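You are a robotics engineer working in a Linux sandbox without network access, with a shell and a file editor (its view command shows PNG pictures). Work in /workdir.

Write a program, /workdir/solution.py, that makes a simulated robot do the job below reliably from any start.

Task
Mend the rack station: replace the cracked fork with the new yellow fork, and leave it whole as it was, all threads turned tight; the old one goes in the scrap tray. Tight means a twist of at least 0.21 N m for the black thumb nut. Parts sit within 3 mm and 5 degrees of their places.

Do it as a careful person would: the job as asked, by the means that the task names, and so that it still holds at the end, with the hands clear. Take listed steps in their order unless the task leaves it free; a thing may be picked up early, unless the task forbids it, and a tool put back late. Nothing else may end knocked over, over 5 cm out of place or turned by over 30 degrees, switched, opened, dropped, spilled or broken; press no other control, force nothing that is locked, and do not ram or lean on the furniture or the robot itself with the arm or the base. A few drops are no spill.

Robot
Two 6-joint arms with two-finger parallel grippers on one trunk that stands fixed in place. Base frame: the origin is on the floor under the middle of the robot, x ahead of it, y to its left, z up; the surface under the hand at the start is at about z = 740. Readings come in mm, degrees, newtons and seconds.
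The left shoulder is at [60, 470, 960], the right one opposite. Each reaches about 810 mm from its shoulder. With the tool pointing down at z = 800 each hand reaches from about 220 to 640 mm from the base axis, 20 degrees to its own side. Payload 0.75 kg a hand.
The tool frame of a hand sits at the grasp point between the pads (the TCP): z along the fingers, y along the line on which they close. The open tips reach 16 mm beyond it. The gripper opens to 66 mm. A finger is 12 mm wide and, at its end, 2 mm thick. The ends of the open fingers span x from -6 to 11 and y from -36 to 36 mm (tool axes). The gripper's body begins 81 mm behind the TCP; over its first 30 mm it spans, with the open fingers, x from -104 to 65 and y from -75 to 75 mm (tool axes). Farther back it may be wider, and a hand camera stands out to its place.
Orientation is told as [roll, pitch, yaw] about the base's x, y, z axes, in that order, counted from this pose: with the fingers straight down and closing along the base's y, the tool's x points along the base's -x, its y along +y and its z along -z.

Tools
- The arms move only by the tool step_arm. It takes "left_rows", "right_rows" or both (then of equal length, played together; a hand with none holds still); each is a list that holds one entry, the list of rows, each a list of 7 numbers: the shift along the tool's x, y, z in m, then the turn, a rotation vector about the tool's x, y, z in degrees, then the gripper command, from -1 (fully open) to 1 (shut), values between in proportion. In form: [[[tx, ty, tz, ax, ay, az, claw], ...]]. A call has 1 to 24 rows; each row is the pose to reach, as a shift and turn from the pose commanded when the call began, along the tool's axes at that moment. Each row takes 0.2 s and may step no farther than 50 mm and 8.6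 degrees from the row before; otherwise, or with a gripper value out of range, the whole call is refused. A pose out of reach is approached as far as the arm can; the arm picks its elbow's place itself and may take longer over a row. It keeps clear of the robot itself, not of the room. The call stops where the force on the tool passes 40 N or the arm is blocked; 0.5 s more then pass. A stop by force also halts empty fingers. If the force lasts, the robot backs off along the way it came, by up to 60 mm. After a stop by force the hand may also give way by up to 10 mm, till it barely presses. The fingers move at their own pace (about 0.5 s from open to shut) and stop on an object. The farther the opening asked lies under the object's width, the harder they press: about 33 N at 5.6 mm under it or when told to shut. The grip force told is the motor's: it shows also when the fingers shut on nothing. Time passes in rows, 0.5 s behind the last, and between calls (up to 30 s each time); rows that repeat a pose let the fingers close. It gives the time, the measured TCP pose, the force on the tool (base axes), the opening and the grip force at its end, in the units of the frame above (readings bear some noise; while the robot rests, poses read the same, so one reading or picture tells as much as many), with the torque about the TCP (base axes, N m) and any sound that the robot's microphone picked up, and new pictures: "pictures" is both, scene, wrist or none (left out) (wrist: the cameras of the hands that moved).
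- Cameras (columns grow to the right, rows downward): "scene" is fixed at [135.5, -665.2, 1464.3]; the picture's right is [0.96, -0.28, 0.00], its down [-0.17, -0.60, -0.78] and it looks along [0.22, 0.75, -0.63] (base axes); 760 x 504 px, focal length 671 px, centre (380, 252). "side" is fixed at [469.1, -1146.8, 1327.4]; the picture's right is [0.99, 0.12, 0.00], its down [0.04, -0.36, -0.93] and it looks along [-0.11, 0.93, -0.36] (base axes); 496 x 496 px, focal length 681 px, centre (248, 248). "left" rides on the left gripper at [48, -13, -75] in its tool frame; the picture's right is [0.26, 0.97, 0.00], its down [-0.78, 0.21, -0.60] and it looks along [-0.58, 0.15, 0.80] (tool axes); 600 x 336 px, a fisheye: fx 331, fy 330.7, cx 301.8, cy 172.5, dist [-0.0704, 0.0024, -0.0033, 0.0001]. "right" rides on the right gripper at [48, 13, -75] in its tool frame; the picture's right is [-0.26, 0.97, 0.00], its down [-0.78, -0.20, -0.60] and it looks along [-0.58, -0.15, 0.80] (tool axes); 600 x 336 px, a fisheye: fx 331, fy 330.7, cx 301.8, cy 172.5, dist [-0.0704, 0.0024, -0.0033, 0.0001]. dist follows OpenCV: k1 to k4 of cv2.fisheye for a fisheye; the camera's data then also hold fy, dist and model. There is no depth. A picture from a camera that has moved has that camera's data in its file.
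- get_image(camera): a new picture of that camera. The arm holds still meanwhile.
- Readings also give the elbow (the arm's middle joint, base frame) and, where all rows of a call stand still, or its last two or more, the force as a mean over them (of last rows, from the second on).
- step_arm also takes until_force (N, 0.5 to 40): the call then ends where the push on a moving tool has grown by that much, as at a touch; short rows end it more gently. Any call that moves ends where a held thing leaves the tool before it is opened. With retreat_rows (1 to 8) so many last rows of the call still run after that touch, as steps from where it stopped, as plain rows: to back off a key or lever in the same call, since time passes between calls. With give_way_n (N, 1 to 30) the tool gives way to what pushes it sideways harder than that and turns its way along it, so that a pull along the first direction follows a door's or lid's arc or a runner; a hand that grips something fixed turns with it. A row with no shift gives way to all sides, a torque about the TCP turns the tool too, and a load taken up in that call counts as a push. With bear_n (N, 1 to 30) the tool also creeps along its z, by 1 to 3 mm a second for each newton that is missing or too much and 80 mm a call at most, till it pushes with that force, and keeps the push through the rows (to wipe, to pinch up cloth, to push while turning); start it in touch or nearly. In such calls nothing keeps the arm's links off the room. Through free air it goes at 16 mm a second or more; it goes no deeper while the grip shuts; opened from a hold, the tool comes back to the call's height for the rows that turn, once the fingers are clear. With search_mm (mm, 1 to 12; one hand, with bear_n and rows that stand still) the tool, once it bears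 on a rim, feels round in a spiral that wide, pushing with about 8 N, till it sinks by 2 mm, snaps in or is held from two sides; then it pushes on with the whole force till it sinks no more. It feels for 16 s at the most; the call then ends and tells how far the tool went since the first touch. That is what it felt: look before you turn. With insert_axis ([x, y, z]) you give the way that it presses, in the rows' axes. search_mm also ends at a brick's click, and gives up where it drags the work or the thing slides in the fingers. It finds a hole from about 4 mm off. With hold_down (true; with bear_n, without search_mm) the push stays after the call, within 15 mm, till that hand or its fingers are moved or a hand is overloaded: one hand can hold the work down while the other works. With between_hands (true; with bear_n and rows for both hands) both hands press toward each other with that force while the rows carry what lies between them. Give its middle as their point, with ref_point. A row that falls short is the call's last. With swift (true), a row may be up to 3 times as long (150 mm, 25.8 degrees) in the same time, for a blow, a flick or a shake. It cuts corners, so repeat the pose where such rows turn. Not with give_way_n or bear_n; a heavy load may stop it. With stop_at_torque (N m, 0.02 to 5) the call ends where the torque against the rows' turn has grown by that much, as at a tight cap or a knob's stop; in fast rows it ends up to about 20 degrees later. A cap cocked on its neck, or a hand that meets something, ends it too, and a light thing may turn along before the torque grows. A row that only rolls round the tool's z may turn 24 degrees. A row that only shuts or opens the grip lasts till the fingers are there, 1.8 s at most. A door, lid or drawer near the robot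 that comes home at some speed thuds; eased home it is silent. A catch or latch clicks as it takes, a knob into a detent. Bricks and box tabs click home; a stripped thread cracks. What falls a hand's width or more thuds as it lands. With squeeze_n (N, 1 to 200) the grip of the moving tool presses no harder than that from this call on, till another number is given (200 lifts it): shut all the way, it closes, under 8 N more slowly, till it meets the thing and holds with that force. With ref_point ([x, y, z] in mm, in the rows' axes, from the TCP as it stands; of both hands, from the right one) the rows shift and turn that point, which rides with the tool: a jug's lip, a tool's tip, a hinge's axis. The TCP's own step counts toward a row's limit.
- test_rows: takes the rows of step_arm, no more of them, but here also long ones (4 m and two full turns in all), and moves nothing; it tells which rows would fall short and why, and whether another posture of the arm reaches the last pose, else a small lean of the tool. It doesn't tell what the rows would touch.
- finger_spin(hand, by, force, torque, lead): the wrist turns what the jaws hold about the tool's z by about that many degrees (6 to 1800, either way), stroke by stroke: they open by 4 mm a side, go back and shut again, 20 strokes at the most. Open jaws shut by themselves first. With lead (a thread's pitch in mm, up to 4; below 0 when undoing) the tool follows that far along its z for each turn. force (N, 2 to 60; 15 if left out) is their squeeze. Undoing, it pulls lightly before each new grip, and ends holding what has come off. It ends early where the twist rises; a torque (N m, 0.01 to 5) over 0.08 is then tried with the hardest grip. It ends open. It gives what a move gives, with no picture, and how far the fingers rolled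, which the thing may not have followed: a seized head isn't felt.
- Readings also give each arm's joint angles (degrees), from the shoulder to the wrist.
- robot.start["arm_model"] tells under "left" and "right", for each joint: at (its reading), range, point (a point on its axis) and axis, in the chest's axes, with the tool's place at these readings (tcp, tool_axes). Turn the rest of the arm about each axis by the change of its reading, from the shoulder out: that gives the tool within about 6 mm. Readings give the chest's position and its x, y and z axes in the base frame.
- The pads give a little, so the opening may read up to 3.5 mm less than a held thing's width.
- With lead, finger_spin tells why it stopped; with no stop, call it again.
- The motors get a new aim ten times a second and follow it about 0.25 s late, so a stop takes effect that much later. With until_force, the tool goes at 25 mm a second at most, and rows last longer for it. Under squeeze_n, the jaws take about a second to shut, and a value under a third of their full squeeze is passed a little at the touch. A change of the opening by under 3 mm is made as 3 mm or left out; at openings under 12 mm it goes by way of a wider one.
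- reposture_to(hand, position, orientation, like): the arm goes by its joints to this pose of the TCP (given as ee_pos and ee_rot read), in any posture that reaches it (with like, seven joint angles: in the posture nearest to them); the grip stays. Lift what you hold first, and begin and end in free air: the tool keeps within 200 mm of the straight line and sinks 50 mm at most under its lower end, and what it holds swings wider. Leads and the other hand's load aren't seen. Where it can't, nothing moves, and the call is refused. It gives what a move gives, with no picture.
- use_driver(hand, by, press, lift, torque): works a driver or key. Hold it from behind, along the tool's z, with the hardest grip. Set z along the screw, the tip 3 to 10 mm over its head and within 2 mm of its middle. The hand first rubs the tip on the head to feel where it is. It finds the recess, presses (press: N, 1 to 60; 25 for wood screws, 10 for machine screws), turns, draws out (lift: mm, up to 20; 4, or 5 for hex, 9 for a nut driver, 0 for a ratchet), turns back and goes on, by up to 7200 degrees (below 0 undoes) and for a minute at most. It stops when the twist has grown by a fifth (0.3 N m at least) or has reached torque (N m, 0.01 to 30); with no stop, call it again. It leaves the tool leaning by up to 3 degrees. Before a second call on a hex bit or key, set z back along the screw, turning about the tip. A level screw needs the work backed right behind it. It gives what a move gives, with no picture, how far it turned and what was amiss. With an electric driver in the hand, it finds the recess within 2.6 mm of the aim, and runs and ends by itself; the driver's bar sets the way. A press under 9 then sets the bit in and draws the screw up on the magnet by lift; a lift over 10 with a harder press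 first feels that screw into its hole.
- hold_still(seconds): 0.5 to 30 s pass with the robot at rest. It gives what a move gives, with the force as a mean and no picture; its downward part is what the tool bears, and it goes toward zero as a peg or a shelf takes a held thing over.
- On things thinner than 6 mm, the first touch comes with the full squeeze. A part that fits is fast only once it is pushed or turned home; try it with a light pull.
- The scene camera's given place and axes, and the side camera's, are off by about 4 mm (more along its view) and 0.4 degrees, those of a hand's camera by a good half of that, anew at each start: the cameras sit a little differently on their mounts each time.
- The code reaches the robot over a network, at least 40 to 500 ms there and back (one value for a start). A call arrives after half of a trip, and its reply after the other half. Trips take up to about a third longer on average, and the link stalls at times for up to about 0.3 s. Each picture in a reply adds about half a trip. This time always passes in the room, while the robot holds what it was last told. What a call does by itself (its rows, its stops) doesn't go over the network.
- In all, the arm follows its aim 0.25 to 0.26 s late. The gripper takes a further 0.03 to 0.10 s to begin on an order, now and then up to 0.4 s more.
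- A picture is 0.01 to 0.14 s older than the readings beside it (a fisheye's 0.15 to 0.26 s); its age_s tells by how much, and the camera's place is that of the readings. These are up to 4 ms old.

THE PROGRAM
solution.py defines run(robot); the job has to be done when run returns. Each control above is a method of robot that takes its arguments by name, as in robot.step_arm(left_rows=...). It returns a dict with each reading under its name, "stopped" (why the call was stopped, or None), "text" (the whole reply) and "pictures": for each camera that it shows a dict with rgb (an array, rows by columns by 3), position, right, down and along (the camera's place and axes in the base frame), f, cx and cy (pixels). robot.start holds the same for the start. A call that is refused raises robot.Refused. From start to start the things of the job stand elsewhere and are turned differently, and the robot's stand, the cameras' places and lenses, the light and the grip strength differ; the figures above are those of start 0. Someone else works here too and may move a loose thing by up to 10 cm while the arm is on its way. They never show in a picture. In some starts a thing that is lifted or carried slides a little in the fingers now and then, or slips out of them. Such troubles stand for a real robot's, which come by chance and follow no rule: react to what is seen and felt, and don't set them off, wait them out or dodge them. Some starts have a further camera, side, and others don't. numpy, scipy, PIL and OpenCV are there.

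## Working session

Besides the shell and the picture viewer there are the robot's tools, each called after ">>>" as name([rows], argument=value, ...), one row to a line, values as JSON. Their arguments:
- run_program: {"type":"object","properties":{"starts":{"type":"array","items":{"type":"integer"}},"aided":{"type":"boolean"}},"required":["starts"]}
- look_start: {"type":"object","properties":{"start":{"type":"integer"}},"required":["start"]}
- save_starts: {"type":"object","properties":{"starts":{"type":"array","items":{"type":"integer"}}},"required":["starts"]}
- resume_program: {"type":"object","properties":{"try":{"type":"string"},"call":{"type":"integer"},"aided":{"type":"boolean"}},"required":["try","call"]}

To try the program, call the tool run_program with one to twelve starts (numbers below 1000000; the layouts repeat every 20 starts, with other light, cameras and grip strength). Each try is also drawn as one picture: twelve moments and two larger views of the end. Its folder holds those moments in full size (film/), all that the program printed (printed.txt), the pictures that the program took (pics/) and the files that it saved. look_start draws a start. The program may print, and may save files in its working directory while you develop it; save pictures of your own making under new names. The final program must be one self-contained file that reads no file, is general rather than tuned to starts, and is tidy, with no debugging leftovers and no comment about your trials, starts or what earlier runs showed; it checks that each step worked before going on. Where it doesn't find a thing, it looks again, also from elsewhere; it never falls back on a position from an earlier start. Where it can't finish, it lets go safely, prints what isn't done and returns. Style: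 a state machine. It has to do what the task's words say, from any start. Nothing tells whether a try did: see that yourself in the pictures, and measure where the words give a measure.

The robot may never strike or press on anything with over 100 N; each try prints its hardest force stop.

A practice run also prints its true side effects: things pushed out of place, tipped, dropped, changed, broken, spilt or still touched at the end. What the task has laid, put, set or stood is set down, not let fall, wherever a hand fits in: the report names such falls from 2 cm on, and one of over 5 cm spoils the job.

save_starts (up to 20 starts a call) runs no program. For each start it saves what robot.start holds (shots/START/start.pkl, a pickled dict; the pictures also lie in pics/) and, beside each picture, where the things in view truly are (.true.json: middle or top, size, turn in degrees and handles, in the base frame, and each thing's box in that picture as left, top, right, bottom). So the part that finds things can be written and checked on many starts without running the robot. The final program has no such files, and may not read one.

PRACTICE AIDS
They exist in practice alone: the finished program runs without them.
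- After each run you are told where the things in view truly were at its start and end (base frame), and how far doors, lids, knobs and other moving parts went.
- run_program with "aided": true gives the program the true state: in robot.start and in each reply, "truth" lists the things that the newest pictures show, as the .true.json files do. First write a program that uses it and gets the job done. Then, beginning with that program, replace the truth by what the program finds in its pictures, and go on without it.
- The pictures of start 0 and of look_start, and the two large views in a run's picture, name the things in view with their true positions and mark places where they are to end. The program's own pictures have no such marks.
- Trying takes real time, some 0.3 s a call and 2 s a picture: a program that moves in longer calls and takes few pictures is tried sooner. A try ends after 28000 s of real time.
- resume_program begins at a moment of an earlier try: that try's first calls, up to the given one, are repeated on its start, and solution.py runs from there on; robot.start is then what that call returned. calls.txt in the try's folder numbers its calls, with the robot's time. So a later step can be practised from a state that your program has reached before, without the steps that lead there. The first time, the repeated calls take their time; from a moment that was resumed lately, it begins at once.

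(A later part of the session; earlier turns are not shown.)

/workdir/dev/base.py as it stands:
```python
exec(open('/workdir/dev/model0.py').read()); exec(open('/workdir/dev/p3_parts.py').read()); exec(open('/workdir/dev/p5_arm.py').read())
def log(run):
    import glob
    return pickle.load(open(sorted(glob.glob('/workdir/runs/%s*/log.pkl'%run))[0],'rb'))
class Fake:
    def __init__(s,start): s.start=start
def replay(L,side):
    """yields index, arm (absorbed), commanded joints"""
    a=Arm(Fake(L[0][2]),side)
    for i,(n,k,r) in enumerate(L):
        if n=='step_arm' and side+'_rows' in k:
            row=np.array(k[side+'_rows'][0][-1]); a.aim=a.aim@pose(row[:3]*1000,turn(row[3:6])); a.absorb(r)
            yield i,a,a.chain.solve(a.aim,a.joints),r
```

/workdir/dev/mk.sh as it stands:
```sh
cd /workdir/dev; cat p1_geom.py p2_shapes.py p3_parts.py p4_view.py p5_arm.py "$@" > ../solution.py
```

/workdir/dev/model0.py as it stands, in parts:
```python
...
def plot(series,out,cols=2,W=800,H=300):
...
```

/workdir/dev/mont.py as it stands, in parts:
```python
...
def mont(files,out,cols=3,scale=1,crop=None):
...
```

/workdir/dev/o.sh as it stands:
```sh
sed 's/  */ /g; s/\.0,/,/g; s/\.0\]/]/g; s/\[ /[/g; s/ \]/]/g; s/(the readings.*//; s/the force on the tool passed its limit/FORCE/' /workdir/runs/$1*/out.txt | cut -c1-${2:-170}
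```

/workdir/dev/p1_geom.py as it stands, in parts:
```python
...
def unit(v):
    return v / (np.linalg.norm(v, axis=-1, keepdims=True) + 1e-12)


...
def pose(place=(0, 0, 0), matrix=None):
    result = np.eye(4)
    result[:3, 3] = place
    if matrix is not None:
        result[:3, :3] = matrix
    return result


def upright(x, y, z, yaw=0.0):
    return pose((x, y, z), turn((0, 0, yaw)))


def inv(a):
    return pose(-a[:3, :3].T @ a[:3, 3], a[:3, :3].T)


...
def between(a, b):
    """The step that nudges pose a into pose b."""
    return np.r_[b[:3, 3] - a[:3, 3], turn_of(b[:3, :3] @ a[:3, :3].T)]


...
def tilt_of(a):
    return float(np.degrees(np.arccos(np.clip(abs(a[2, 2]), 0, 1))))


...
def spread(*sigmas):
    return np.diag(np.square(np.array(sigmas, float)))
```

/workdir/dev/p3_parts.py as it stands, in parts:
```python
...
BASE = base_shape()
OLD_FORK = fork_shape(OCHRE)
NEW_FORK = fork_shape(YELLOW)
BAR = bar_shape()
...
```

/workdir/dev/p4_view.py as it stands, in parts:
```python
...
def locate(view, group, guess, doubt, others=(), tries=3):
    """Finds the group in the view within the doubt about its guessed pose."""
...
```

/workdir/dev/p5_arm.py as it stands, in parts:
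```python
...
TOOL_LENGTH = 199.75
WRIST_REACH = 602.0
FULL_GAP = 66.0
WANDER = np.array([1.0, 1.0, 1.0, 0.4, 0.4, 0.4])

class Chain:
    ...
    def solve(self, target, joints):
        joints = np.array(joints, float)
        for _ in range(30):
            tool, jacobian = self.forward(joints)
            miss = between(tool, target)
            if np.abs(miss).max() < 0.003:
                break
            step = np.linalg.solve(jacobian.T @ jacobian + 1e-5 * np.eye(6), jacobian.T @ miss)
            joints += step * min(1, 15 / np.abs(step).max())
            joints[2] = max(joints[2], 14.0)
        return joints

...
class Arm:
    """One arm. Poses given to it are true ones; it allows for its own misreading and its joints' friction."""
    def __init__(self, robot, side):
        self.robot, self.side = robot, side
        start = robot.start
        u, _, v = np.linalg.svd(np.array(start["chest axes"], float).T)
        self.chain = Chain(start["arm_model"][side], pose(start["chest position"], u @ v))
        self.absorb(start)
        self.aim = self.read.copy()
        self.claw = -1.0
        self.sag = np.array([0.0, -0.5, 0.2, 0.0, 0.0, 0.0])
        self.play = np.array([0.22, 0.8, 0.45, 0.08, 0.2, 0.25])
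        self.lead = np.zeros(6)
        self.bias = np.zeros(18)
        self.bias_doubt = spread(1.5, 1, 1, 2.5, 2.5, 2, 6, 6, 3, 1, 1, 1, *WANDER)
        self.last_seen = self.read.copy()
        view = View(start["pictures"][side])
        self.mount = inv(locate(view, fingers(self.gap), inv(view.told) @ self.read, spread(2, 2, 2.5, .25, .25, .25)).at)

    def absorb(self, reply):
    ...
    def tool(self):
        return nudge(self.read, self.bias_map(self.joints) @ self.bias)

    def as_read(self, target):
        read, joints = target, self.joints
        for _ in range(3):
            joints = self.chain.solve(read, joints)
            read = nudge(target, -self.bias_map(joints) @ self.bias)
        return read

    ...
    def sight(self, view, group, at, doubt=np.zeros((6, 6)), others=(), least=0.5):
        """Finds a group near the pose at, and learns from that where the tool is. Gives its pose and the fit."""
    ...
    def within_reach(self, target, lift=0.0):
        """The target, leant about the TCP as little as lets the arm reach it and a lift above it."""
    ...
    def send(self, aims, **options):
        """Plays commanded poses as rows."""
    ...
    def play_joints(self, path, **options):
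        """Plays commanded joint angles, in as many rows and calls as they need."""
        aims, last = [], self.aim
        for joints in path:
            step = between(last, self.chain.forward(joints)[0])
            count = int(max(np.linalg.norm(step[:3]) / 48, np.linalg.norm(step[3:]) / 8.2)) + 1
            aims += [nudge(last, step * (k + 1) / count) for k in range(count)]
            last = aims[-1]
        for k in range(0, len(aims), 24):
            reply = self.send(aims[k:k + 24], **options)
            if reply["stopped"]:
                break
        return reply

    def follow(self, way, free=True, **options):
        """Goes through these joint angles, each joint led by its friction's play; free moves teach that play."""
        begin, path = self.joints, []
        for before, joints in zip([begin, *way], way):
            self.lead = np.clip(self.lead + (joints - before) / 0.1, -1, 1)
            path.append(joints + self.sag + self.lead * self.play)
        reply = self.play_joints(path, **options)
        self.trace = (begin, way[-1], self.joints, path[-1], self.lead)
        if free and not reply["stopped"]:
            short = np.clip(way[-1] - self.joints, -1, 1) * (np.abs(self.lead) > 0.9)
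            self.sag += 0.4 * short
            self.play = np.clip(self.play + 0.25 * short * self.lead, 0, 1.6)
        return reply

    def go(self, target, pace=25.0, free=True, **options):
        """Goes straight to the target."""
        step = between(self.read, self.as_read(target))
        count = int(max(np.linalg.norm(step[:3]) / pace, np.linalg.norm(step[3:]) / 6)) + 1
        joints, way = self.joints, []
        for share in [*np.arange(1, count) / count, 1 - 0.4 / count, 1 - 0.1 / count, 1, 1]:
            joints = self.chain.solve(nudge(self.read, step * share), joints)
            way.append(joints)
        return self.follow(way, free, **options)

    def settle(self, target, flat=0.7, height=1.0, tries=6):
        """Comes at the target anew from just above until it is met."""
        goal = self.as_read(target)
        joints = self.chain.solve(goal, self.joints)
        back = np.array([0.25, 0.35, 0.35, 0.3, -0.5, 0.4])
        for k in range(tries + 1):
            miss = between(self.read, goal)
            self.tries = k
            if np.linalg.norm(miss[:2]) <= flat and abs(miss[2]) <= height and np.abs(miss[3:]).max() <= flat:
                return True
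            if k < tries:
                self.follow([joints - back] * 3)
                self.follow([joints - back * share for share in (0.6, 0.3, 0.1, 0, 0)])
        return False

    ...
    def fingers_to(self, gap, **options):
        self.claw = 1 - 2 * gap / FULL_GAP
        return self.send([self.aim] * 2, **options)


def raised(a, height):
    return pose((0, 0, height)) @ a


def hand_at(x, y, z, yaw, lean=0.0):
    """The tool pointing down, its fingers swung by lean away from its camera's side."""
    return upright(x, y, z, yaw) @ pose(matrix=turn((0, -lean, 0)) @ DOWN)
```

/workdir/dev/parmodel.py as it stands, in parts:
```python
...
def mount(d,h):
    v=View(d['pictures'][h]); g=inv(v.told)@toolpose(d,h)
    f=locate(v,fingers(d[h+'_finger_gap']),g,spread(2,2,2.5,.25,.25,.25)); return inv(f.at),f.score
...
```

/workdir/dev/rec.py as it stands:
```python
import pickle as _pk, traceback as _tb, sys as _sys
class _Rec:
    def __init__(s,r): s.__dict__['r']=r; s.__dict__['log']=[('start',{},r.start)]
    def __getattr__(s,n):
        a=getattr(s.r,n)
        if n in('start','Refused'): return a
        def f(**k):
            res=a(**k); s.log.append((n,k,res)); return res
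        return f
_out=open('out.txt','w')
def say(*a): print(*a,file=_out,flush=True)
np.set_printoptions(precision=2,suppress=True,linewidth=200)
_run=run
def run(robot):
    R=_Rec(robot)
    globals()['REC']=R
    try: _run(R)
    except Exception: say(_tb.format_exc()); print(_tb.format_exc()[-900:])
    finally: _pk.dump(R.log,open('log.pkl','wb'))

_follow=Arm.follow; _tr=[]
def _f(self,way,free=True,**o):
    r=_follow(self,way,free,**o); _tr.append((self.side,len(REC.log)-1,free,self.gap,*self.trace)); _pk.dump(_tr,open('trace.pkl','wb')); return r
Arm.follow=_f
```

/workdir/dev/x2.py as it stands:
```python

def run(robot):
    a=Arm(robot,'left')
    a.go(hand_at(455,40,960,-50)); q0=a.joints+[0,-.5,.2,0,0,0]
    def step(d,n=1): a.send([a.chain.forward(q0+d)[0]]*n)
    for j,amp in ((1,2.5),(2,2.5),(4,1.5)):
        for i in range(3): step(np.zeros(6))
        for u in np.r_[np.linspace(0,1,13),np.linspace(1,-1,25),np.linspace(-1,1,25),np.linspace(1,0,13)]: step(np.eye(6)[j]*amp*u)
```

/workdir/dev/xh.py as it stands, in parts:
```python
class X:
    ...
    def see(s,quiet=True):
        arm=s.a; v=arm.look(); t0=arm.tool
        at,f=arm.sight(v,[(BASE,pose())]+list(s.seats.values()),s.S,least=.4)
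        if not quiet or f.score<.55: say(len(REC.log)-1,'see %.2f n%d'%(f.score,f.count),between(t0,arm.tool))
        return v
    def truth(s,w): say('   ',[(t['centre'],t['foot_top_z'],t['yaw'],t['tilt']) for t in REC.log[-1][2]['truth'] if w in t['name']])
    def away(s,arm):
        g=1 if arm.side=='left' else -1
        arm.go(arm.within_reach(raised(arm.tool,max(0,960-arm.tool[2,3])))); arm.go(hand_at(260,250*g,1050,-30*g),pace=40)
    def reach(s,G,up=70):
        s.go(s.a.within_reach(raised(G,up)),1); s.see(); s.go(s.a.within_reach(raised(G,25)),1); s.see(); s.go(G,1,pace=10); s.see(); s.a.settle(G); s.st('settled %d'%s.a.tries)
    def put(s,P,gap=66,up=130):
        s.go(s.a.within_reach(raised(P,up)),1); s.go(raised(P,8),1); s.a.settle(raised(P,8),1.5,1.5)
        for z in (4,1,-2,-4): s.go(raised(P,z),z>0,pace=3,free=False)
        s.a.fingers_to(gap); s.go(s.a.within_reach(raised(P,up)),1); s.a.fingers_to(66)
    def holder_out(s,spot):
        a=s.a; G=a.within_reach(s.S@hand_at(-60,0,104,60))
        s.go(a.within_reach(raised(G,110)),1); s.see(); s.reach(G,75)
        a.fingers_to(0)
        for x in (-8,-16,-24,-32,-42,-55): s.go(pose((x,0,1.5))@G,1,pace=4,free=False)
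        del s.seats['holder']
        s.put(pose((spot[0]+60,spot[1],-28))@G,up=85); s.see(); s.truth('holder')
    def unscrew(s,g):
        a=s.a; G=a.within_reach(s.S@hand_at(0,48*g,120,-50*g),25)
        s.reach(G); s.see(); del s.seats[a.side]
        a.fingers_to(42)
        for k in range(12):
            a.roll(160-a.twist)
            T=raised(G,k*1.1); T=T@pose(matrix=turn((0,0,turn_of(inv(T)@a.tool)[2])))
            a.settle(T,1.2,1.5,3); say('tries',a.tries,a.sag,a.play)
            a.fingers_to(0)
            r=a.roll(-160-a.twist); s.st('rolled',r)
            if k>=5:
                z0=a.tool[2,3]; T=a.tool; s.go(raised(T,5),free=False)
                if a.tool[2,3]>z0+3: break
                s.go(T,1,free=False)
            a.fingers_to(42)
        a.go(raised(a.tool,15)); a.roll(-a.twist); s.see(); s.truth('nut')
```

>>> run_program(starts=[0], aided=true)

```text
start 0: the program ran to its end; ended at 3 s after 2 calls; force stops 0; side effects: none; picture: runs/011_start0/film.png
truly, at the start (base frame, mm): yellow fork middle [335.0, 98.0, 747.0], turned 46.0 degrees; clamp bar middle [455.0, -10.0, 830.0], turned -90.0 degrees; empty tool holder middle [395.0, -10.0, 831.0], turned -90.0 degrees; black thumb nut middle [455.0, 38.0, 845.0], turned -90.0 degrees; black thumb nut middle [455.0, -58.0, 845.0], turned -90.0 degrees; cracked fork middle [425.0, -10.0, 817.0], turned -90.0 degrees; fork scrap top [440.0, -210.0, 744.0], turned -90.0 degrees; scrap tray middle [440.0, -210.0, 752.0], turned -90.0 degrees; flange disc middle [355.0, -380.0, 744.0], turned -90.0 degrees; long sanding strip middle [460.0, -380.0, 763.0], turned 0.0 degrees; rack station leaflet middle [637.0, -10.0, 873.0], turned -90.0 degrees; long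 sanding strip middle [460.0, -418.0, 763.0], turned 0.0 degrees
truly, at the end (base frame, mm): yellow fork middle [335.0, 98.0, 747.0], turned 46.0 degrees; clamp bar middle [455.0, -10.0, 830.0], turned -90.0 degrees; empty tool holder middle [395.0, -10.0, 831.0], turned -90.0 degrees; black thumb nut middle [455.0, 38.0, 845.0], turned -90.0 degrees; black thumb nut middle [455.0, -58.0, 845.0], turned -90.0 degrees; cracked fork middle [425.0, -10.0, 817.0], turned -90.0 degrees; fork scrap top [440.0, -210.0, 744.0], turned -90.0 degrees; rack station leaflet middle [637.0, -10.0, 873.0], turned -90.0 degrees; scrap tray middle [440.0, -210.0, 752.0], turned -90.0 degrees; flange disc middle [355.0, -380.0, 744.0], turned -90.0 degrees; long sanding strip middle [460.0, -380.0, 763.0], turned 0.0 degrees; long sanding strip middle [460.0, -418.0, 763.0], turned 0.0 degrees
follow(way, free, **options)
           ~~~~~~~~~~~^^^^^^^^^^^^^^^^^^^^^^
  File "solution.py", line 798, in _f
    r=_follow(self,way,free,**o); _tr.append((self.side,len(REC.log)-1,free,self.gap,*self.trace)); _pk.dump(_tr,open('trace.pkl','wb')); return r
  File "solution.py", line 711, in follow
    reply = self.play_joints(path, **options)
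  File "solution.py", line 700, in play_joints
    reply = self.send(aims[k:k + 24], **options)
  File "solution.py", line 686, in send
    reply = self.robot.step_arm(**{f"{self.side}_rows": [rows]}, **options)
  File "solution.py", line 783, in f
    res=a(**k); s.log.append((n,k,res)); return res
           ~~~~~~~~~~~~^^
Refused: row 1 steps farther than a row can; nothing moved
```

```bash
cd /workdir && cat > dev/t.py <<'EOF'
exec(open('/workdir/dev/base.py').read())
L=log('011'); C=[];Q=[];A=[];R=[]
for i,a,c,r in replay(L,'left'):
    C.append(c);Q.append(a.joints); A.append(a.aim[:3,3]); R.append(a.read[:3,3])
C,Q,A,R=[np.array(v)[1:] for v in (C,Q,A,R)]
d=unit(A[0,:2]-[60,470]); print(Q[0])
plot([('q%d'%j,[C[:,j],Q[:,j]]) for j in (1,2,4,3)]+[('z',[A[:,2],R[:,2]]),('r',[A[:,:2]@d,R[:,:2]@d])],'v/m.png',2,W=900,H=330)
EOF
python3 dev/t.py
```

```text
Traceback (most recent call last):
  File "/workdir/dev/t.py", line 6, in <module>
    d=unit(A[0,:2]-[60,470]); print(Q[0])
           ~^^^^^^
IndexError: index 0 is out of bounds for axis 0 with size 0
```

View /workdir/v/m.png

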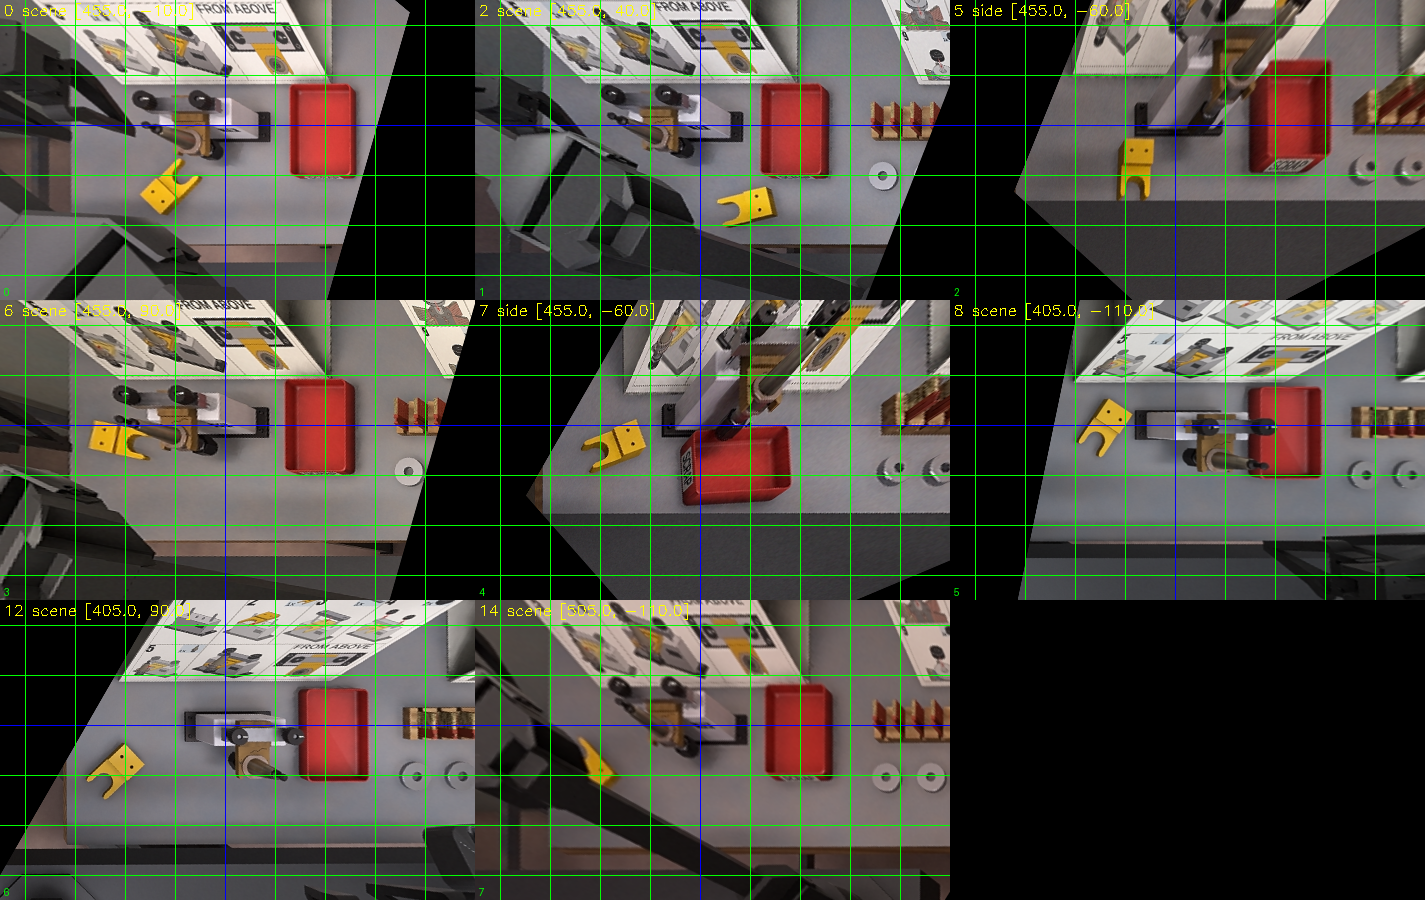

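```bash
cd /workdir && python3 - <<'EOF'
s=open('dev/p5_arm.py').read()
s=s.replace('''            if reply["stopped"]:
                break
        return reply

    def follow''','''            if self.aim is self.read:
                break
        return reply

    def follow''')
s=s.replace("step = between(self.read, self.as_read(target))\n        count = int(max(np.linalg.norm(step[:3]) / pace","step = between(self.read, self.as_read(self.within_reach(target)))\n        count = int(max(np.linalg.norm(step[:3]) / pace")
s=s.replace('''    def as_read(self, target):
        read, joints = target, self.joints
        for _ in range(3):
            joints = self.chain.solve(read, joints)
''','''    def as_read(self, target):
        read, joints = target, self.joints
        for _ in range(3):
            joints = self.chain.solve(read, joints)
''')
s=s.replace('''        joints = np.array(joints, float)
        for _ in range(30):''','''        joints = np.array(joints, float)
        wrist = target[:3, 3] - TOOL_LENGTH * target[:3, 2] - self.shoulder
        target = pose(-unit(wrist) * max(np.linalg.norm(wrist) - FULL_REACH, 0)) @ target
        for _ in range(30):''')
s=s.replace("WRIST_REACH = 602.0\n","FULL_REACH = 604.5\nWRIST_REACH = 601.0\n")
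open('dev/p5_arm.py','w').write(s)
EOF
sed -i 's/hand_at(455,40,960,-50)/hand_at(445,50,900,-50)/' dev/x2.py; sh dev/mk.sh x2.py rec.py
```

```text
(no output)
```

>>> run_program(starts=[0], aided=true)

```text
start 0: the program ran to its end; ended at 246 s after 238 calls; force stops 0; side effects: none; picture: runs/012_start0/film.png
truly, at the start (base frame, mm): yellow fork middle [335.0, 98.0, 747.0], turned 46.0 degrees; clamp bar middle [455.0, -10.0, 830.0], turned -90.0 degrees; empty tool holder middle [395.0, -10.0, 831.0], turned -90.0 degrees; black thumb nut middle [455.0, 38.0, 845.0], turned -90.0 degrees; black thumb nut middle [455.0, -58.0, 845.0], turned -90.0 degrees; cracked fork middle [425.0, -10.0, 817.0], turned -90.0 degrees; fork scrap top [440.0, -210.0, 744.0], turned -90.0 degrees; scrap tray middle [440.0, -210.0, 752.0], turned -90.0 degrees; flange disc middle [355.0, -380.0, 744.0], turned -90.0 degrees; long sanding strip middle [460.0, -380.0, 763.0], turned 0.0 degrees; rack station leaflet middle [637.0, -10.0, 873.0], turned -90.0 degrees; long sanding strip middle [460.0, -418.0, 763.0], turned 0.0 degrees
truly, at the end (base frame, mm): yellow fork middle [335.0, 98.0, 747.0], turned 46.0 degrees; clamp bar middle [455.0, -10.0, 830.0], turned -90.0 degrees; empty tool holder middle [395.0, -10.0, 831.0], turned -90.0 degrees; black thumb nut middle [455.0, 38.0, 845.0], turned -90.0 degrees; black thumb nut middle [455.0, -58.0, 845.0], turned -90.0 degrees; cracked fork middle [425.0, -10.0, 817.0], turned -90.0 degrees; fork scrap top [440.0, -210.0, 744.0], turned -90.0 degrees; rack station leaflet middle [637.0, -10.0, 873.0], turned -90.0 degrees; scrap tray middle [440.0, -210.0, 752.0], turned -90.0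 degrees; flange disc middle [355.0, -380.0, 744.0], turned -90.0 degrees; long sanding strip middle [460.0, -380.0, 763.0], turned 0.0 degrees; long sanding strip middle [460.0, -418.0, 763.0], turned 0.0 degrees
```

```bash
cd /workdir && sed -i "s/log('011')/log('012')/" dev/t.py && python3 dev/t.py
```

```text
[47.54 51.52 38.43  0.37 90.91 -2.42]
```

View /workdir/v/m.png

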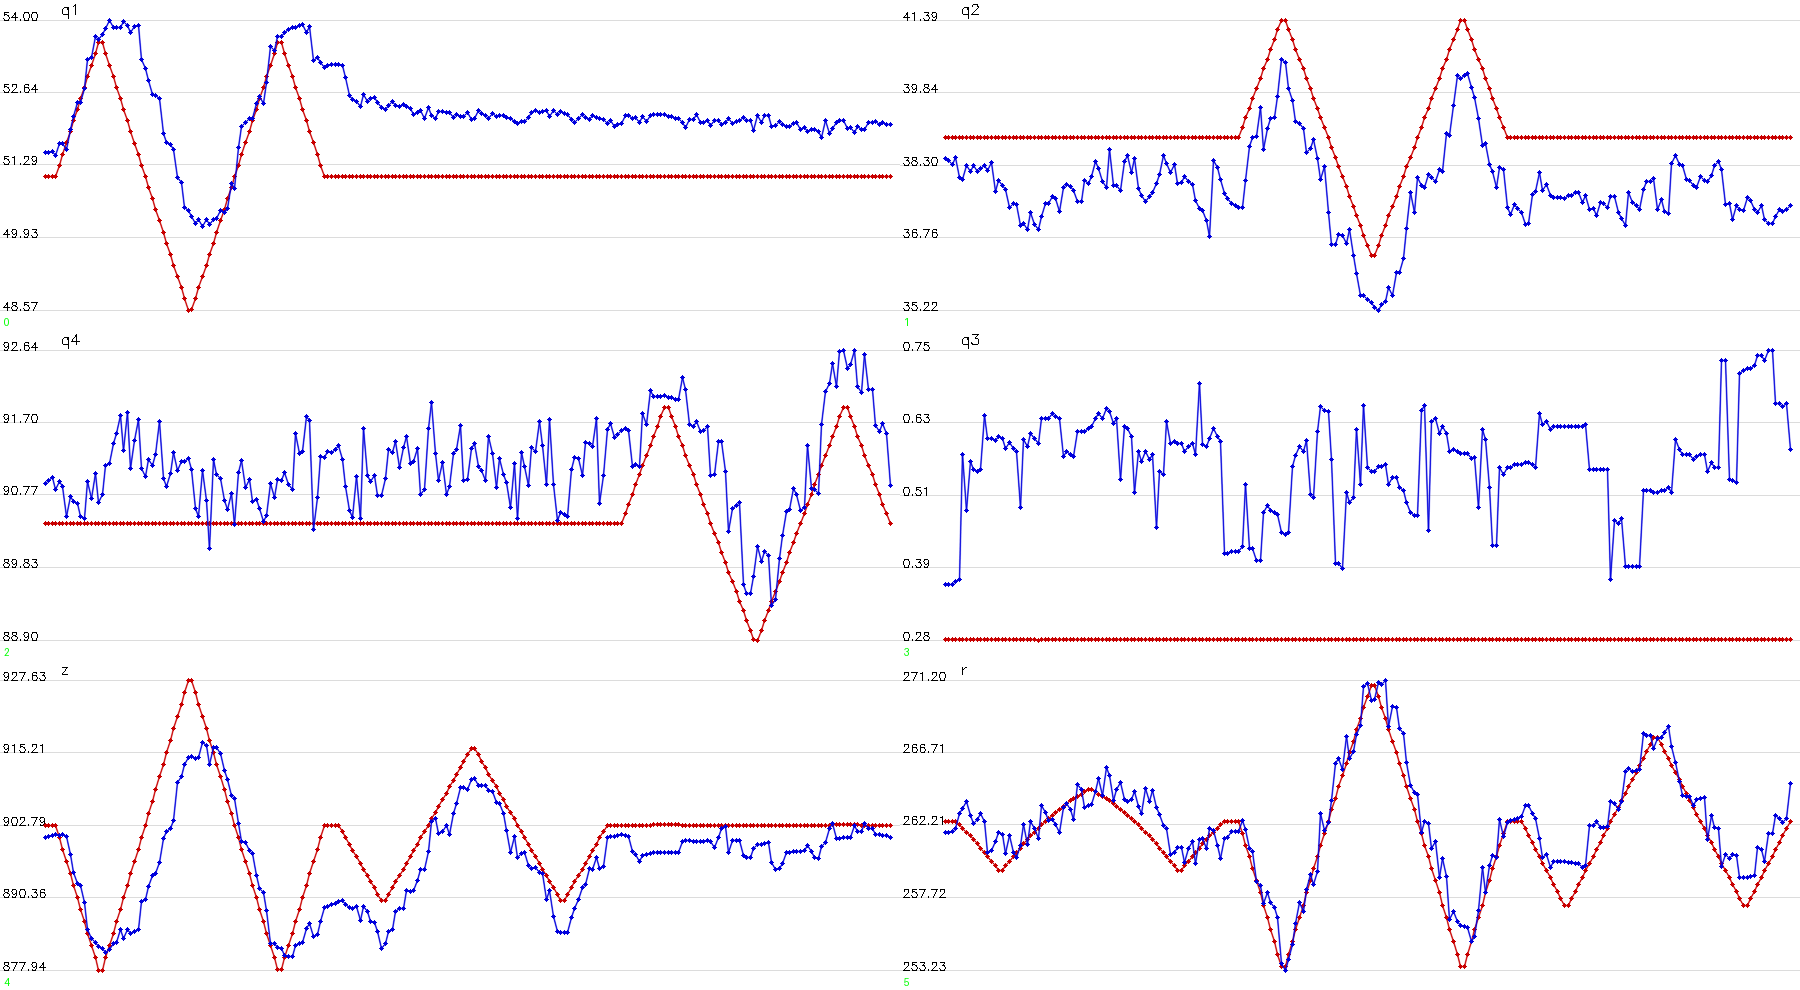

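```bash
cd /workdir && cat > dev/x2.py <<'EOF'

def run(robot):
    a=Arm(robot,'left')
    a.go(hand_at(445,50,900,-50)); T=a.aim.copy()
    def st(t): say(t,a.joints[[1,2,4]],a.read[:3,3]-T[:3,3],a.force)
    for k in range(2):
        a.send([raised(T,20)]*2); a.send([raised(T,10),raised(T,5),raised(T,2),T]); st('moved')
        for i in range(4): a.send([T]); st(' same')
        for i in range(2): a.absorb(robot.hold_still(seconds=2)); st(' hold')
        for i in range(6): a.send([raised(T,.02*(-1)**i)]); st(' tiny')
        for i in range(4): a.send([raised(T,-.5*i)]*4); st(' half')
    for i in range(5):
        a.send([raised(T,20)]*2); a.send([raised(T,z) for z in np.linspace(20,0,20)]); st('slow')
    for i in range(5):
        a.send([raised(T,20)]*2); r=a.send([raised(T,z) for z in np.linspace(20,0,4)],until_force=20); st('until')
EOF
sh dev/mk.sh x2.py rec.py
```

```text
(no output)
```

>>> run_program(starts=[0], aided=true)

```text
start 0: the program ran to its end; ended at 99 s after 57 calls; force stops 0; side effects: none; picture: runs/013_start0/film.png
truly, at the start (base frame, mm): yellow fork middle [335.0, 98.0, 747.0], turned 46.0 degrees; clamp bar middle [455.0, -10.0, 830.0], turned -90.0 degrees; empty tool holder middle [395.0, -10.0, 831.0], turned -90.0 degrees; black thumb nut middle [455.0, 38.0, 845.0], turned -90.0 degrees; black thumb nut middle [455.0, -58.0, 845.0], turned -90.0 degrees; cracked fork middle [425.0, -10.0, 817.0], turned -90.0 degrees; fork scrap top [440.0, -210.0, 744.0], turned -90.0 degrees; scrap tray middle [440.0, -210.0, 752.0], turned -90.0 degrees; flange disc middle [355.0, -380.0, 744.0], turned -90.0 degrees; long sanding strip middle [460.0, -380.0, 763.0], turned 0.0 degrees; rack station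 leaflet middle [637.0, -10.0, 873.0], turned -90.0 degrees; long sanding strip middle [460.0, -418.0, 763.0], turned 0.0 degrees
truly, at the end (base frame, mm): yellow fork middle [335.0, 98.0, 747.0], turned 46.0 degrees; clamp bar middle [455.0, -10.0, 830.0], turned -90.0 degrees; empty tool holder middle [395.0, -10.0, 831.0], turned -90.0 degrees; black thumb nut middle [455.0, 38.0, 845.0], turned -90.0 degrees; black thumb nut middle [455.0, -58.0, 845.0], turned -90.0 degrees; cracked fork middle [425.0, -10.0, 817.0], turned -90.0 degrees; fork scrap top [440.0, -210.0, 744.0], turned -90.0 degrees; rack station leaflet middle [637.0, -10.0, 873.0], turned -90.0 degrees; scrap tray middle [440.0, -210.0, 752.0], turned -90.0 degrees; flange disc middle [355.0, -380.0, 744.0], turned -90.0 degrees; long sanding strip middle [460.0, -380.0, 763.0], turned 0.0 degrees; long sanding strip middle [460.0, -418.0, 763.0], turned 0.0 degrees
```

```bash
cd /workdir && sh dev/o.sh 013
```

```text
moved [51.89 37.82 90.56] [-0.75 -3.7 1.88] [0.3 -0.5 0.9]
 same [51.95 37.76 90.55] [-0.65 -3.8 1.58] [1.5 -1. 0.7]
 same [51.92 37.86 90.49] [-0.65 -3.7 1.38] [1.6 -1.8 1.3]
 same [51.91 37.9 90.45] [-0.55 -3.6 1.18] [0.8 -1.9 0.5]
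 same [52.03 37.72 90.61] [-0.55 -3.5 0.98] [0.6 -0.7 2.1]
 hold [51.88 38.11 90.37] [-0.75 -3.2 0.38] [0.6 -0.7 -0.1]
 hold [51.97 38.01 90.49] [-0.75 -3. 0.08] [0.3 -0.6 0.2]
 tiny [51.96 38.05 90.45] [-0.65 -2.9 -0.12] [1.1 -1.7 -0.5]
 tiny [51.96 38.08 90.43] [-0.55 -2.8 -0.22] [1. -0.7 0.6]
 tiny [51.93 38.15 90.38] [-0.55 -2.7 -0.32] [0.6 0.2 0.6]
 tiny [51.9 38.23 90.33] [-0.55 -2.6 -0.42] [-0.3 -0.4 1.3]
 tiny [51.9 38.25 90.31] [-0.55 -2.6 -0.52] [-0.2 0.2 0.5]
 tiny [52.01 38.05 90.5] [-0.55 -2.5 -0.62] [-0.3 -1.7 0.4]
 half [51.98 38.13 90.45] [-0.55 -2.4 -0.72] [-0.2 -0.7 -0.9]
 half [51.98 38.28 90.2] [-0.15 -2.5 -1.52] [2.4 -2. 1.]
 half [52.1 38.1 90.36] [-0.15 -2.4 -1.72] [1.8 -1.9 1.8]
 half [52.07 38.25 90.24] [-0.35 -2.5 -2.22] [0.6 -2. 0.4]
moved [52.14 37.37 90.75] [0.55 -3.3 1.68] [1.5 -2.1 0.]
 same [52.11 37.49 90.67] [0.55 -3.2 1.38] [1.3 -1.8 0.6]
 same [52.08 37.59 90.6] [0.55 -3.1 1.18] [1.3 -1.5 0.7]
 same [52.1 37.56 90.7] [0.45 -2.8 1.08] [0.4 -2.2 0.5]
 same [52.04 37.71 90.61] [0.35 -2.7 0.88] [1.5 -1.1 0.3]
 hold [52.01 37.87 90.48] [0.45 -2.5 0.38] [-0.2 -0.5 0.7]
 hold [52.09 37.77 90.6] [0.45 -2.3 0.08] [0. -1.1 -0.2]
 tiny [52.09 37.79 90.58] [0.45 -2.3 -0.02] [0.2 -0.9 0.]
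 tiny [52.06 37.87 90.54] [0.45 -2.2 -0.12] [0.3 -0.6 0.]
 tiny [52.03 37.98 90.45] [0.35 -2.2 -0.42] [0.4 -1. 0.7]
 tiny [52. 38.06 90.41] [0.35 -2.1 -0.52] [0.8 -0.6 0.4]
 tiny [52.15 37.8 90.62] [0.35 -2.1 -0.62] [0.4 -1. -0.1]
 tiny [52.12 37.88 90.57] [0.35 -2. -0.72] [0.3 -0.9 0.2]
 half [52.12 37.9 90.55] [0.35 -2. -0.82] [-0.2 0.1 -0.9]
 half [52.14 37.85 90.58] [0.55 -1.9 -0.82] [-0.1 -0.3 -0.2]
 half [52.14 37.87 90.56] [0.55 -1.9 -0.92] [-0.6 -0.7 -0.4]
 half [52.12 38.47 90.08] [0.25 -1.6 -3.82] [2.5 -3.3 0.5]
slow [52.06 38.03 90.48] [0.25 -1.9 -0.92] [2.4 -1.6 0.9]
slow [52.14 37.58 90.94] [0.25 -1.7 0.58] [-0.8 0.4 0.]
slow [52.09 38.16 90.42] [-0.05 -1.8 -1.92] [-0.1 0.2 -0.4]
slow [52.06 37.94 90.47] [0.65 -2. -0.42] [1.6 -3.4 -0.2]
slow [52.11 38.06 90.49] [0.25 -1.6 -1.62] [1. -0.9 0.1]
until [52.14 38.14 90.39] [0.45 -1.5 -2.32] [3. -3.2 1.5]
until [52.41 37.4 90.76] [1.05 -2.3 -1.12] [2. -2.4 0.2]
until [52.26 37.38 90.82] [1.05 -2.3 0.38] [2.3 -1.6 1.]
until [52.41 37.37 90.78] [0.95 -2.4 -1.02] [2.6 -1.8 0.9]
until [52.32 38.11 90.44] [0.05 -1.5 -3.92] [3.5 -3.1 0.3]
```

```bash
cd /workdir
cat > dev/pics.py <<'EOF'
import sys; exec(open('/workdir/dev/base.py').read())
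L=log(sys.argv[1]); sc=float(sys.argv[3]); ims=[]
for i in sys.argv[4:]:
    for h,p in L[int(i)][2]['pictures'].items():
        im=cv2.resize(np.ascontiguousarray(p['rgb']),None,fx=sc,fy=sc,interpolation=cv2.INTER_CUBIC); cv2.putText(im,i,(3,18),0,.6,(0,255,0),2); ims.append(im)
mont(ims,'v/m.png',int(sys.argv[2]))
EOF
python3 dev/pics.py 010 2 1.5 281 283 304 310 330 388
```

```text
(no output)
```

View /workdir/v/m.png

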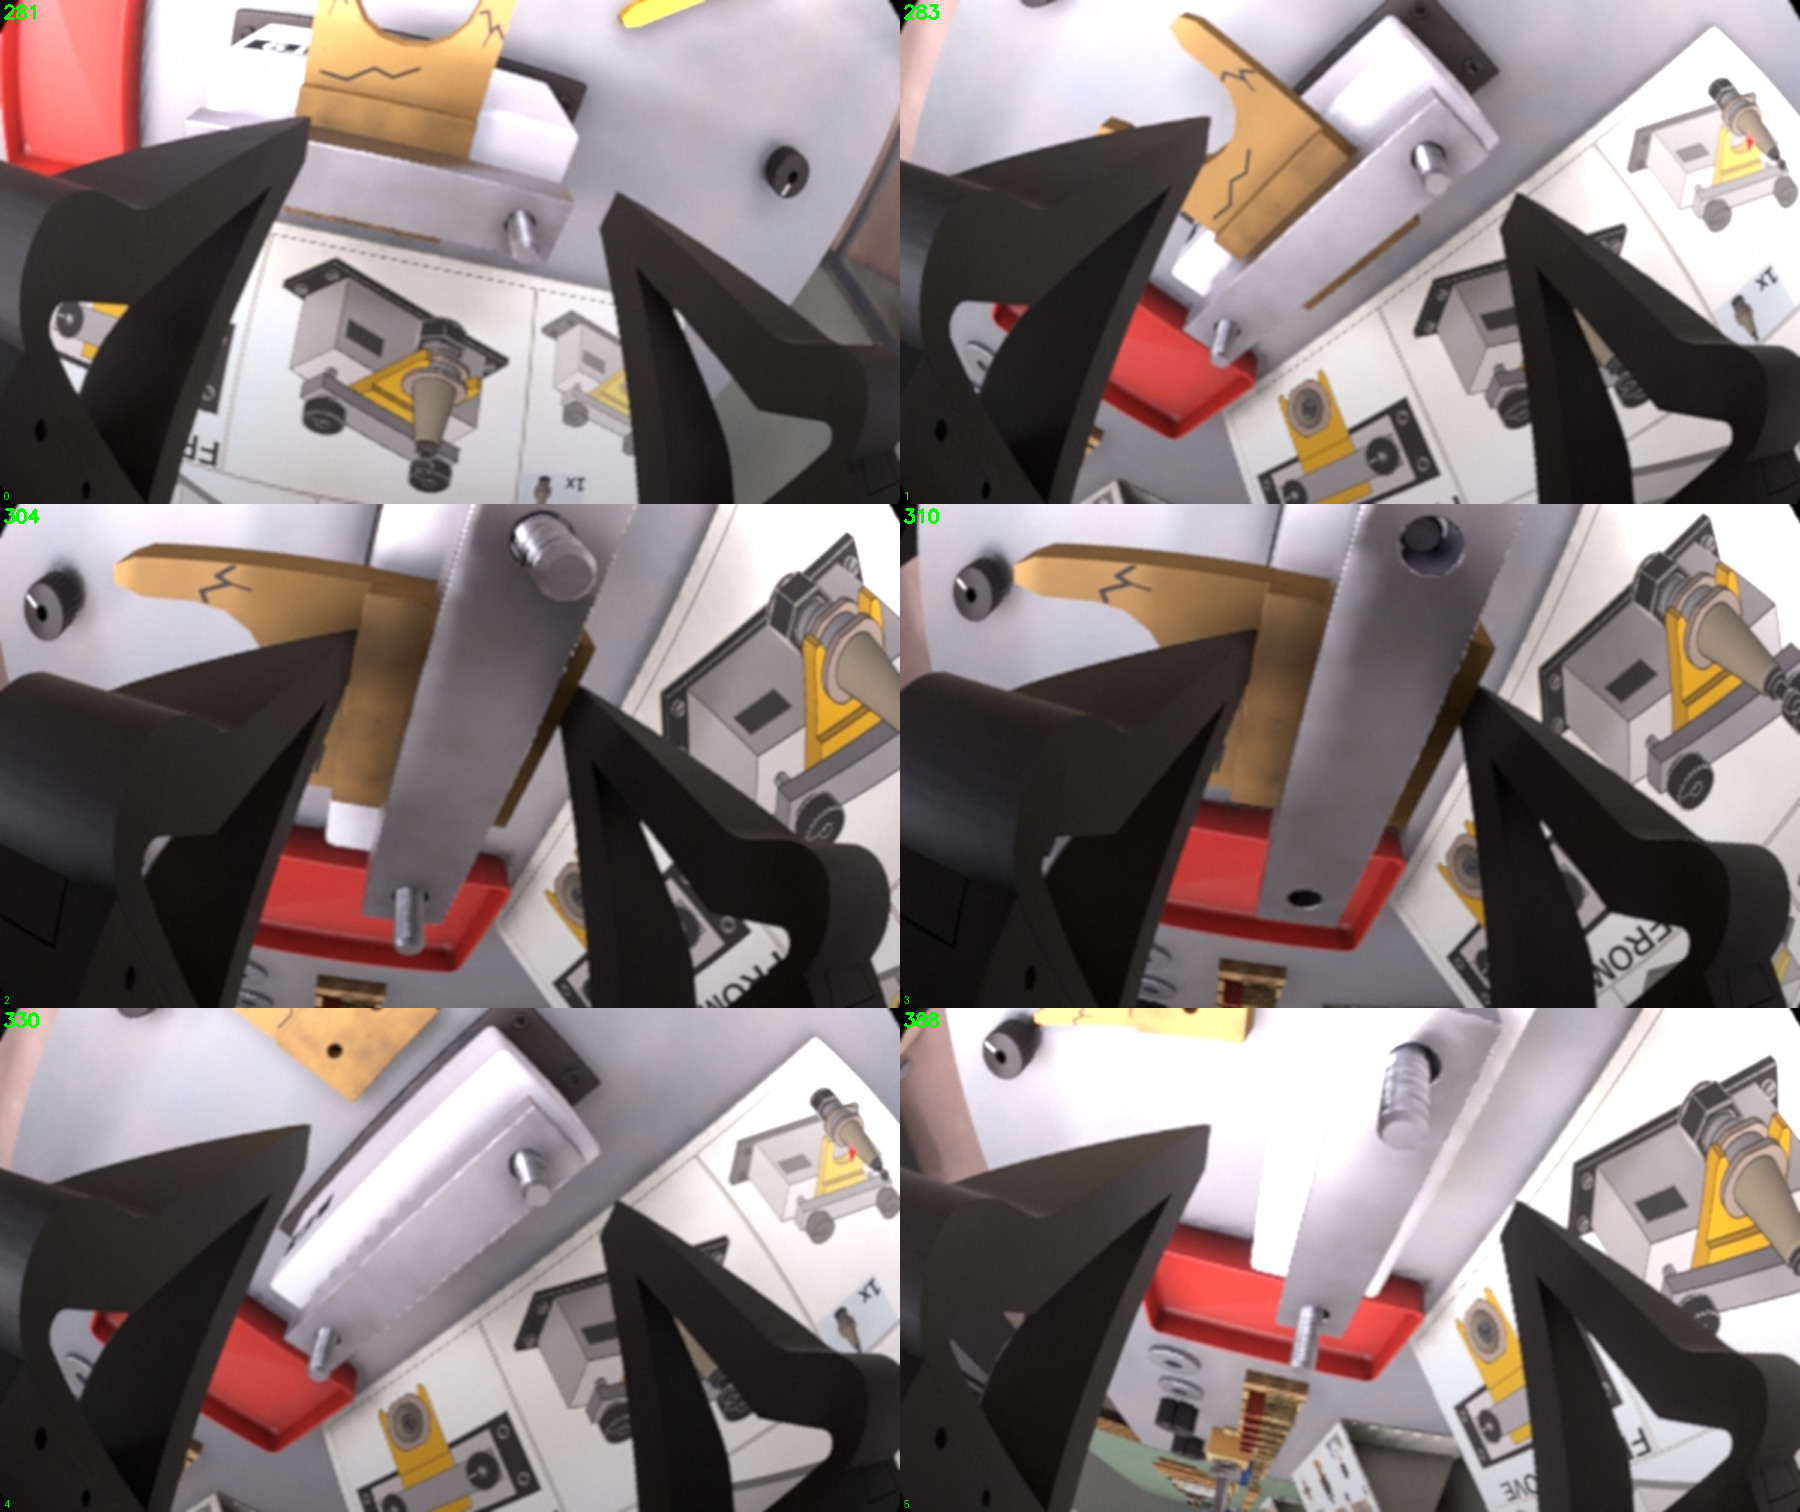

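```bash
cd /workdir && python3 - <<'EOF'
s=open('dev/p5_arm.py').read()
s=s.replace('''        self.play = np.array([0.22, 0.8, 0.45, 0.08, 0.2, 0.25])
''','')
s=s.replace("np.array([0.0, -0.5, 0.2, 0.0, 0.0, 0.0])","np.array([0.0, -0.9, 0.4, 0.0, -0.2, 0.0])")
s=s.replace("self.lead * self.play","self.lead * PLAY")
s=s.replace("WANDER = np","PLAY = np.array([0.22, 0.85, 0.3, 0.08, 0.15, 0.25])\nWANDER = np")
s=s.replace('''            short = np.clip(way[-1] - self.joints, -1, 1) * (np.abs(self.lead) > 0.9)
            self.sag += 0.4 * short
            self.play = np.clip(self.play + 0.25 * short * self.lead, 0, 1.6)
''','''            short = way[-1] - self.joints
            self.sag += 0.5 * short / max(1.0, np.abs(short).max() / 1.5)
''')
s=s.replace("free moves teach that play","free moves teach the sag")
s=s.replace('''        back = np.array([0.25, 0.35, 0.35, 0.3, -0.5, 0.4])
''','''        back = joints - self.chain.solve(raised(goal, 5), joints) + (0.2, 0.3, 0, 0.2, 0, 0.4)
''')
s=s.replace('''                self.follow([joints - back] * 3)
                self.follow([joints - back * share for share in (0.6, 0.3, 0.1, 0, 0)])
''','''                self.follow([joints - back * share for share in (1, 1, 1, 0.8, 0.6, 0.45, 0.3, 0.2, 0.1, 0.05, 0, 0)])
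''')
open('dev/p5_arm.py','w').write(s)
s=open('dev/xh.py').read()
s=s.replace("s.a.settle(G); s.st","s.a.settle(G,.9,1.5); s.st")
s=s.replace("a.settle(T,1.2,1.5,3); say('tries',a.tries,a.sag,a.play)","a.settle(T,1.5,2.5,3); say('tries',a.tries,a.sag)")
s=s.replace("hand_at(0,48*g,120,","hand_at(0,48*g,121,")
s=s.replace("s.go(raised(T,5),free=False)","s.go(raised(T,10),free=False)").replace("z0+3","z0+4")
s+='''    def loose(s,shape,at,sig=(3,3,.01,.01,.01,3),others=None):
        v=s.see(); oth=[(sh,s.S@p) for sh,p in [(BASE,pose())]+list(s.seats.values())]
        new,f=s.a.sight(v,[(shape,pose())],at,spread(*sig),oth,least=.4); say(len(REC.log)-1,'loose %.2f n%d'%(f.score,f.count),between(at,new) if new is not None else None)
        return at if new is None else new
    def held(s,shape,h,v,sig=(1.5,1,1.5,1.5,3,1.5)):
        a=s.a; back=inv(a.tool@a.mount); R=np.kron(np.eye(2),inv(a.mount)[:3,:3])
        oth=[(sh,back@s.S@p) for sh,p in [(BASE,pose())]+list(s.seats.values())]
        f=locate(v,[(shape,pose())],inv(a.mount)@h,R@spread(*sig)@R.T,oth); new=a.mount@f.at
        say(len(REC.log)-1,'held %.2f n%d'%(f.score,f.count),between(h,new),np.sqrt(np.diag(R.T@f.doubt@R)))
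        return new if f.score>.4 else h
'''
open('dev/xh.py','w').write(s)
EOF
cat > dev/x1.py <<'EOF'

def run(robot):
    x=X(robot); x.away(x.L); x.holder_out((-170,-200)); S=x.S
    x.unscrew(-1); x.put(S@hand_at(-170,-20,25,60),45,150); x.away(x.R)
    a=x.a=x.L
    x.unscrew(1); x.put(S@hand_at(-30,220,25,0),45,150)
    G=a.within_reach(S@hand_at(0,10,104,-90),35); say('lean',tilt_of(G))
    a.fingers_to(45); x.reach(G); x.see(False); a.fingers_to(0); x.st('shut'); x.see(False); del x.seats['bar']
    h=inv(a.tool)@S@pose((0,0,84))
    for z in (8,20,40): x.go(raised(G,z),pace=5,free=False)
    h=x.held(BAR,h,x.see(False)); x.truth('bar')
    x.put(S@upright(-190,200,0)@inv(h),45,130); x.see(); x.truth('bar')
    for yaw,p in ((0,(-20,20,140)),(-60,(-10,20,130))):
        x.go(a.within_reach(S@hand_at(*p,yaw))); x.see(False)
    G=a.within_reach(S@hand_at(-14,0,89,0,20),30); say('lean',tilt_of(G))
    x.reach(G); x.see(False); a.fingers_to(0); x.st('shut'); x.see(False); del x.seats['fork']
    h=inv(a.tool)@S@pose((0,0,70))
    for z in (8,20,50): x.go(raised(G,z),pace=5,free=False)
    h=x.held(OLD_FORK,h,x.see(False)); x.truth('cracked')
    x.go(S@upright(-90,0,125)@inv(h))
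    x.put(S@upright(-80,-30,0,20)@inv(h),66,130); x.see(); x.truth('cracked')
    for yaw,p in ((0,(-20,10,135,0)),(-60,(-10,10,135,0)),(0,(-10,20,135,25)),(-90,(0,20,135,20)),(0,(-14,0,100,20))):
        x.go(a.within_reach(S@hand_at(*p[:3],yaw,p[3]))); x.see(False)
    x.go(a.within_reach(S@hand_at(-30,20,160,0)))
    t=x.tr['yellow fork']; F=upright(*t['centre'][:2],740,t['yaw']+90)@pose((30,0,0)); g=hand_at(-14,0,18,0,20)
    x.go(a.within_reach(raised(F@g,140))); F=x.loose(NEW_FORK,F)
    x.go(a.within_reach(raised(F@g,60))); F=x.loose(NEW_FORK,F)
    x.go(a.within_reach(raised(F@g,22))); F=x.loose(NEW_FORK,F)
    x.go(F@g,pace=5); a.settle(F@g,1,1.5); x.st('at fork'); F=x.loose(NEW_FORK,F); a.fingers_to(0); x.st('shut')
    h=inv(a.tool)@F; x.go(raised(a.tool,130)); h=x.held(NEW_FORK,h,x.see(False))
    seat=S@pose((0,0,70))
    for z in (55,25,14):
        x.go(raised(seat,z)@inv(h)); h=x.held(NEW_FORK,h,x.see(False)); x.truth('yellow')
    for k in range(6):
        a.settle(raised(seat,13)@inv(h),.6,1.5); h=x.held(NEW_FORK,h,x.see(False)); say('rel',between(seat,a.tool@h))
        for z in (10,7,4,1,-2): 
            x.go(raised(seat,z)@inv(h),1,pace=2,free=False); say('  rel',z,between(seat,a.tool@h),a.force)
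        h=x.held(NEW_FORK,h,x.see(False)); x.truth('yellow')
        if between(seat,a.tool@h)[2]<2: break
    a.fingers_to(66); x.go(raised(a.tool,50)); x.see(); x.truth('yellow')
EOF
sh dev/mk.sh xh.py x1.py rec.py
```

```text
(no output)
```

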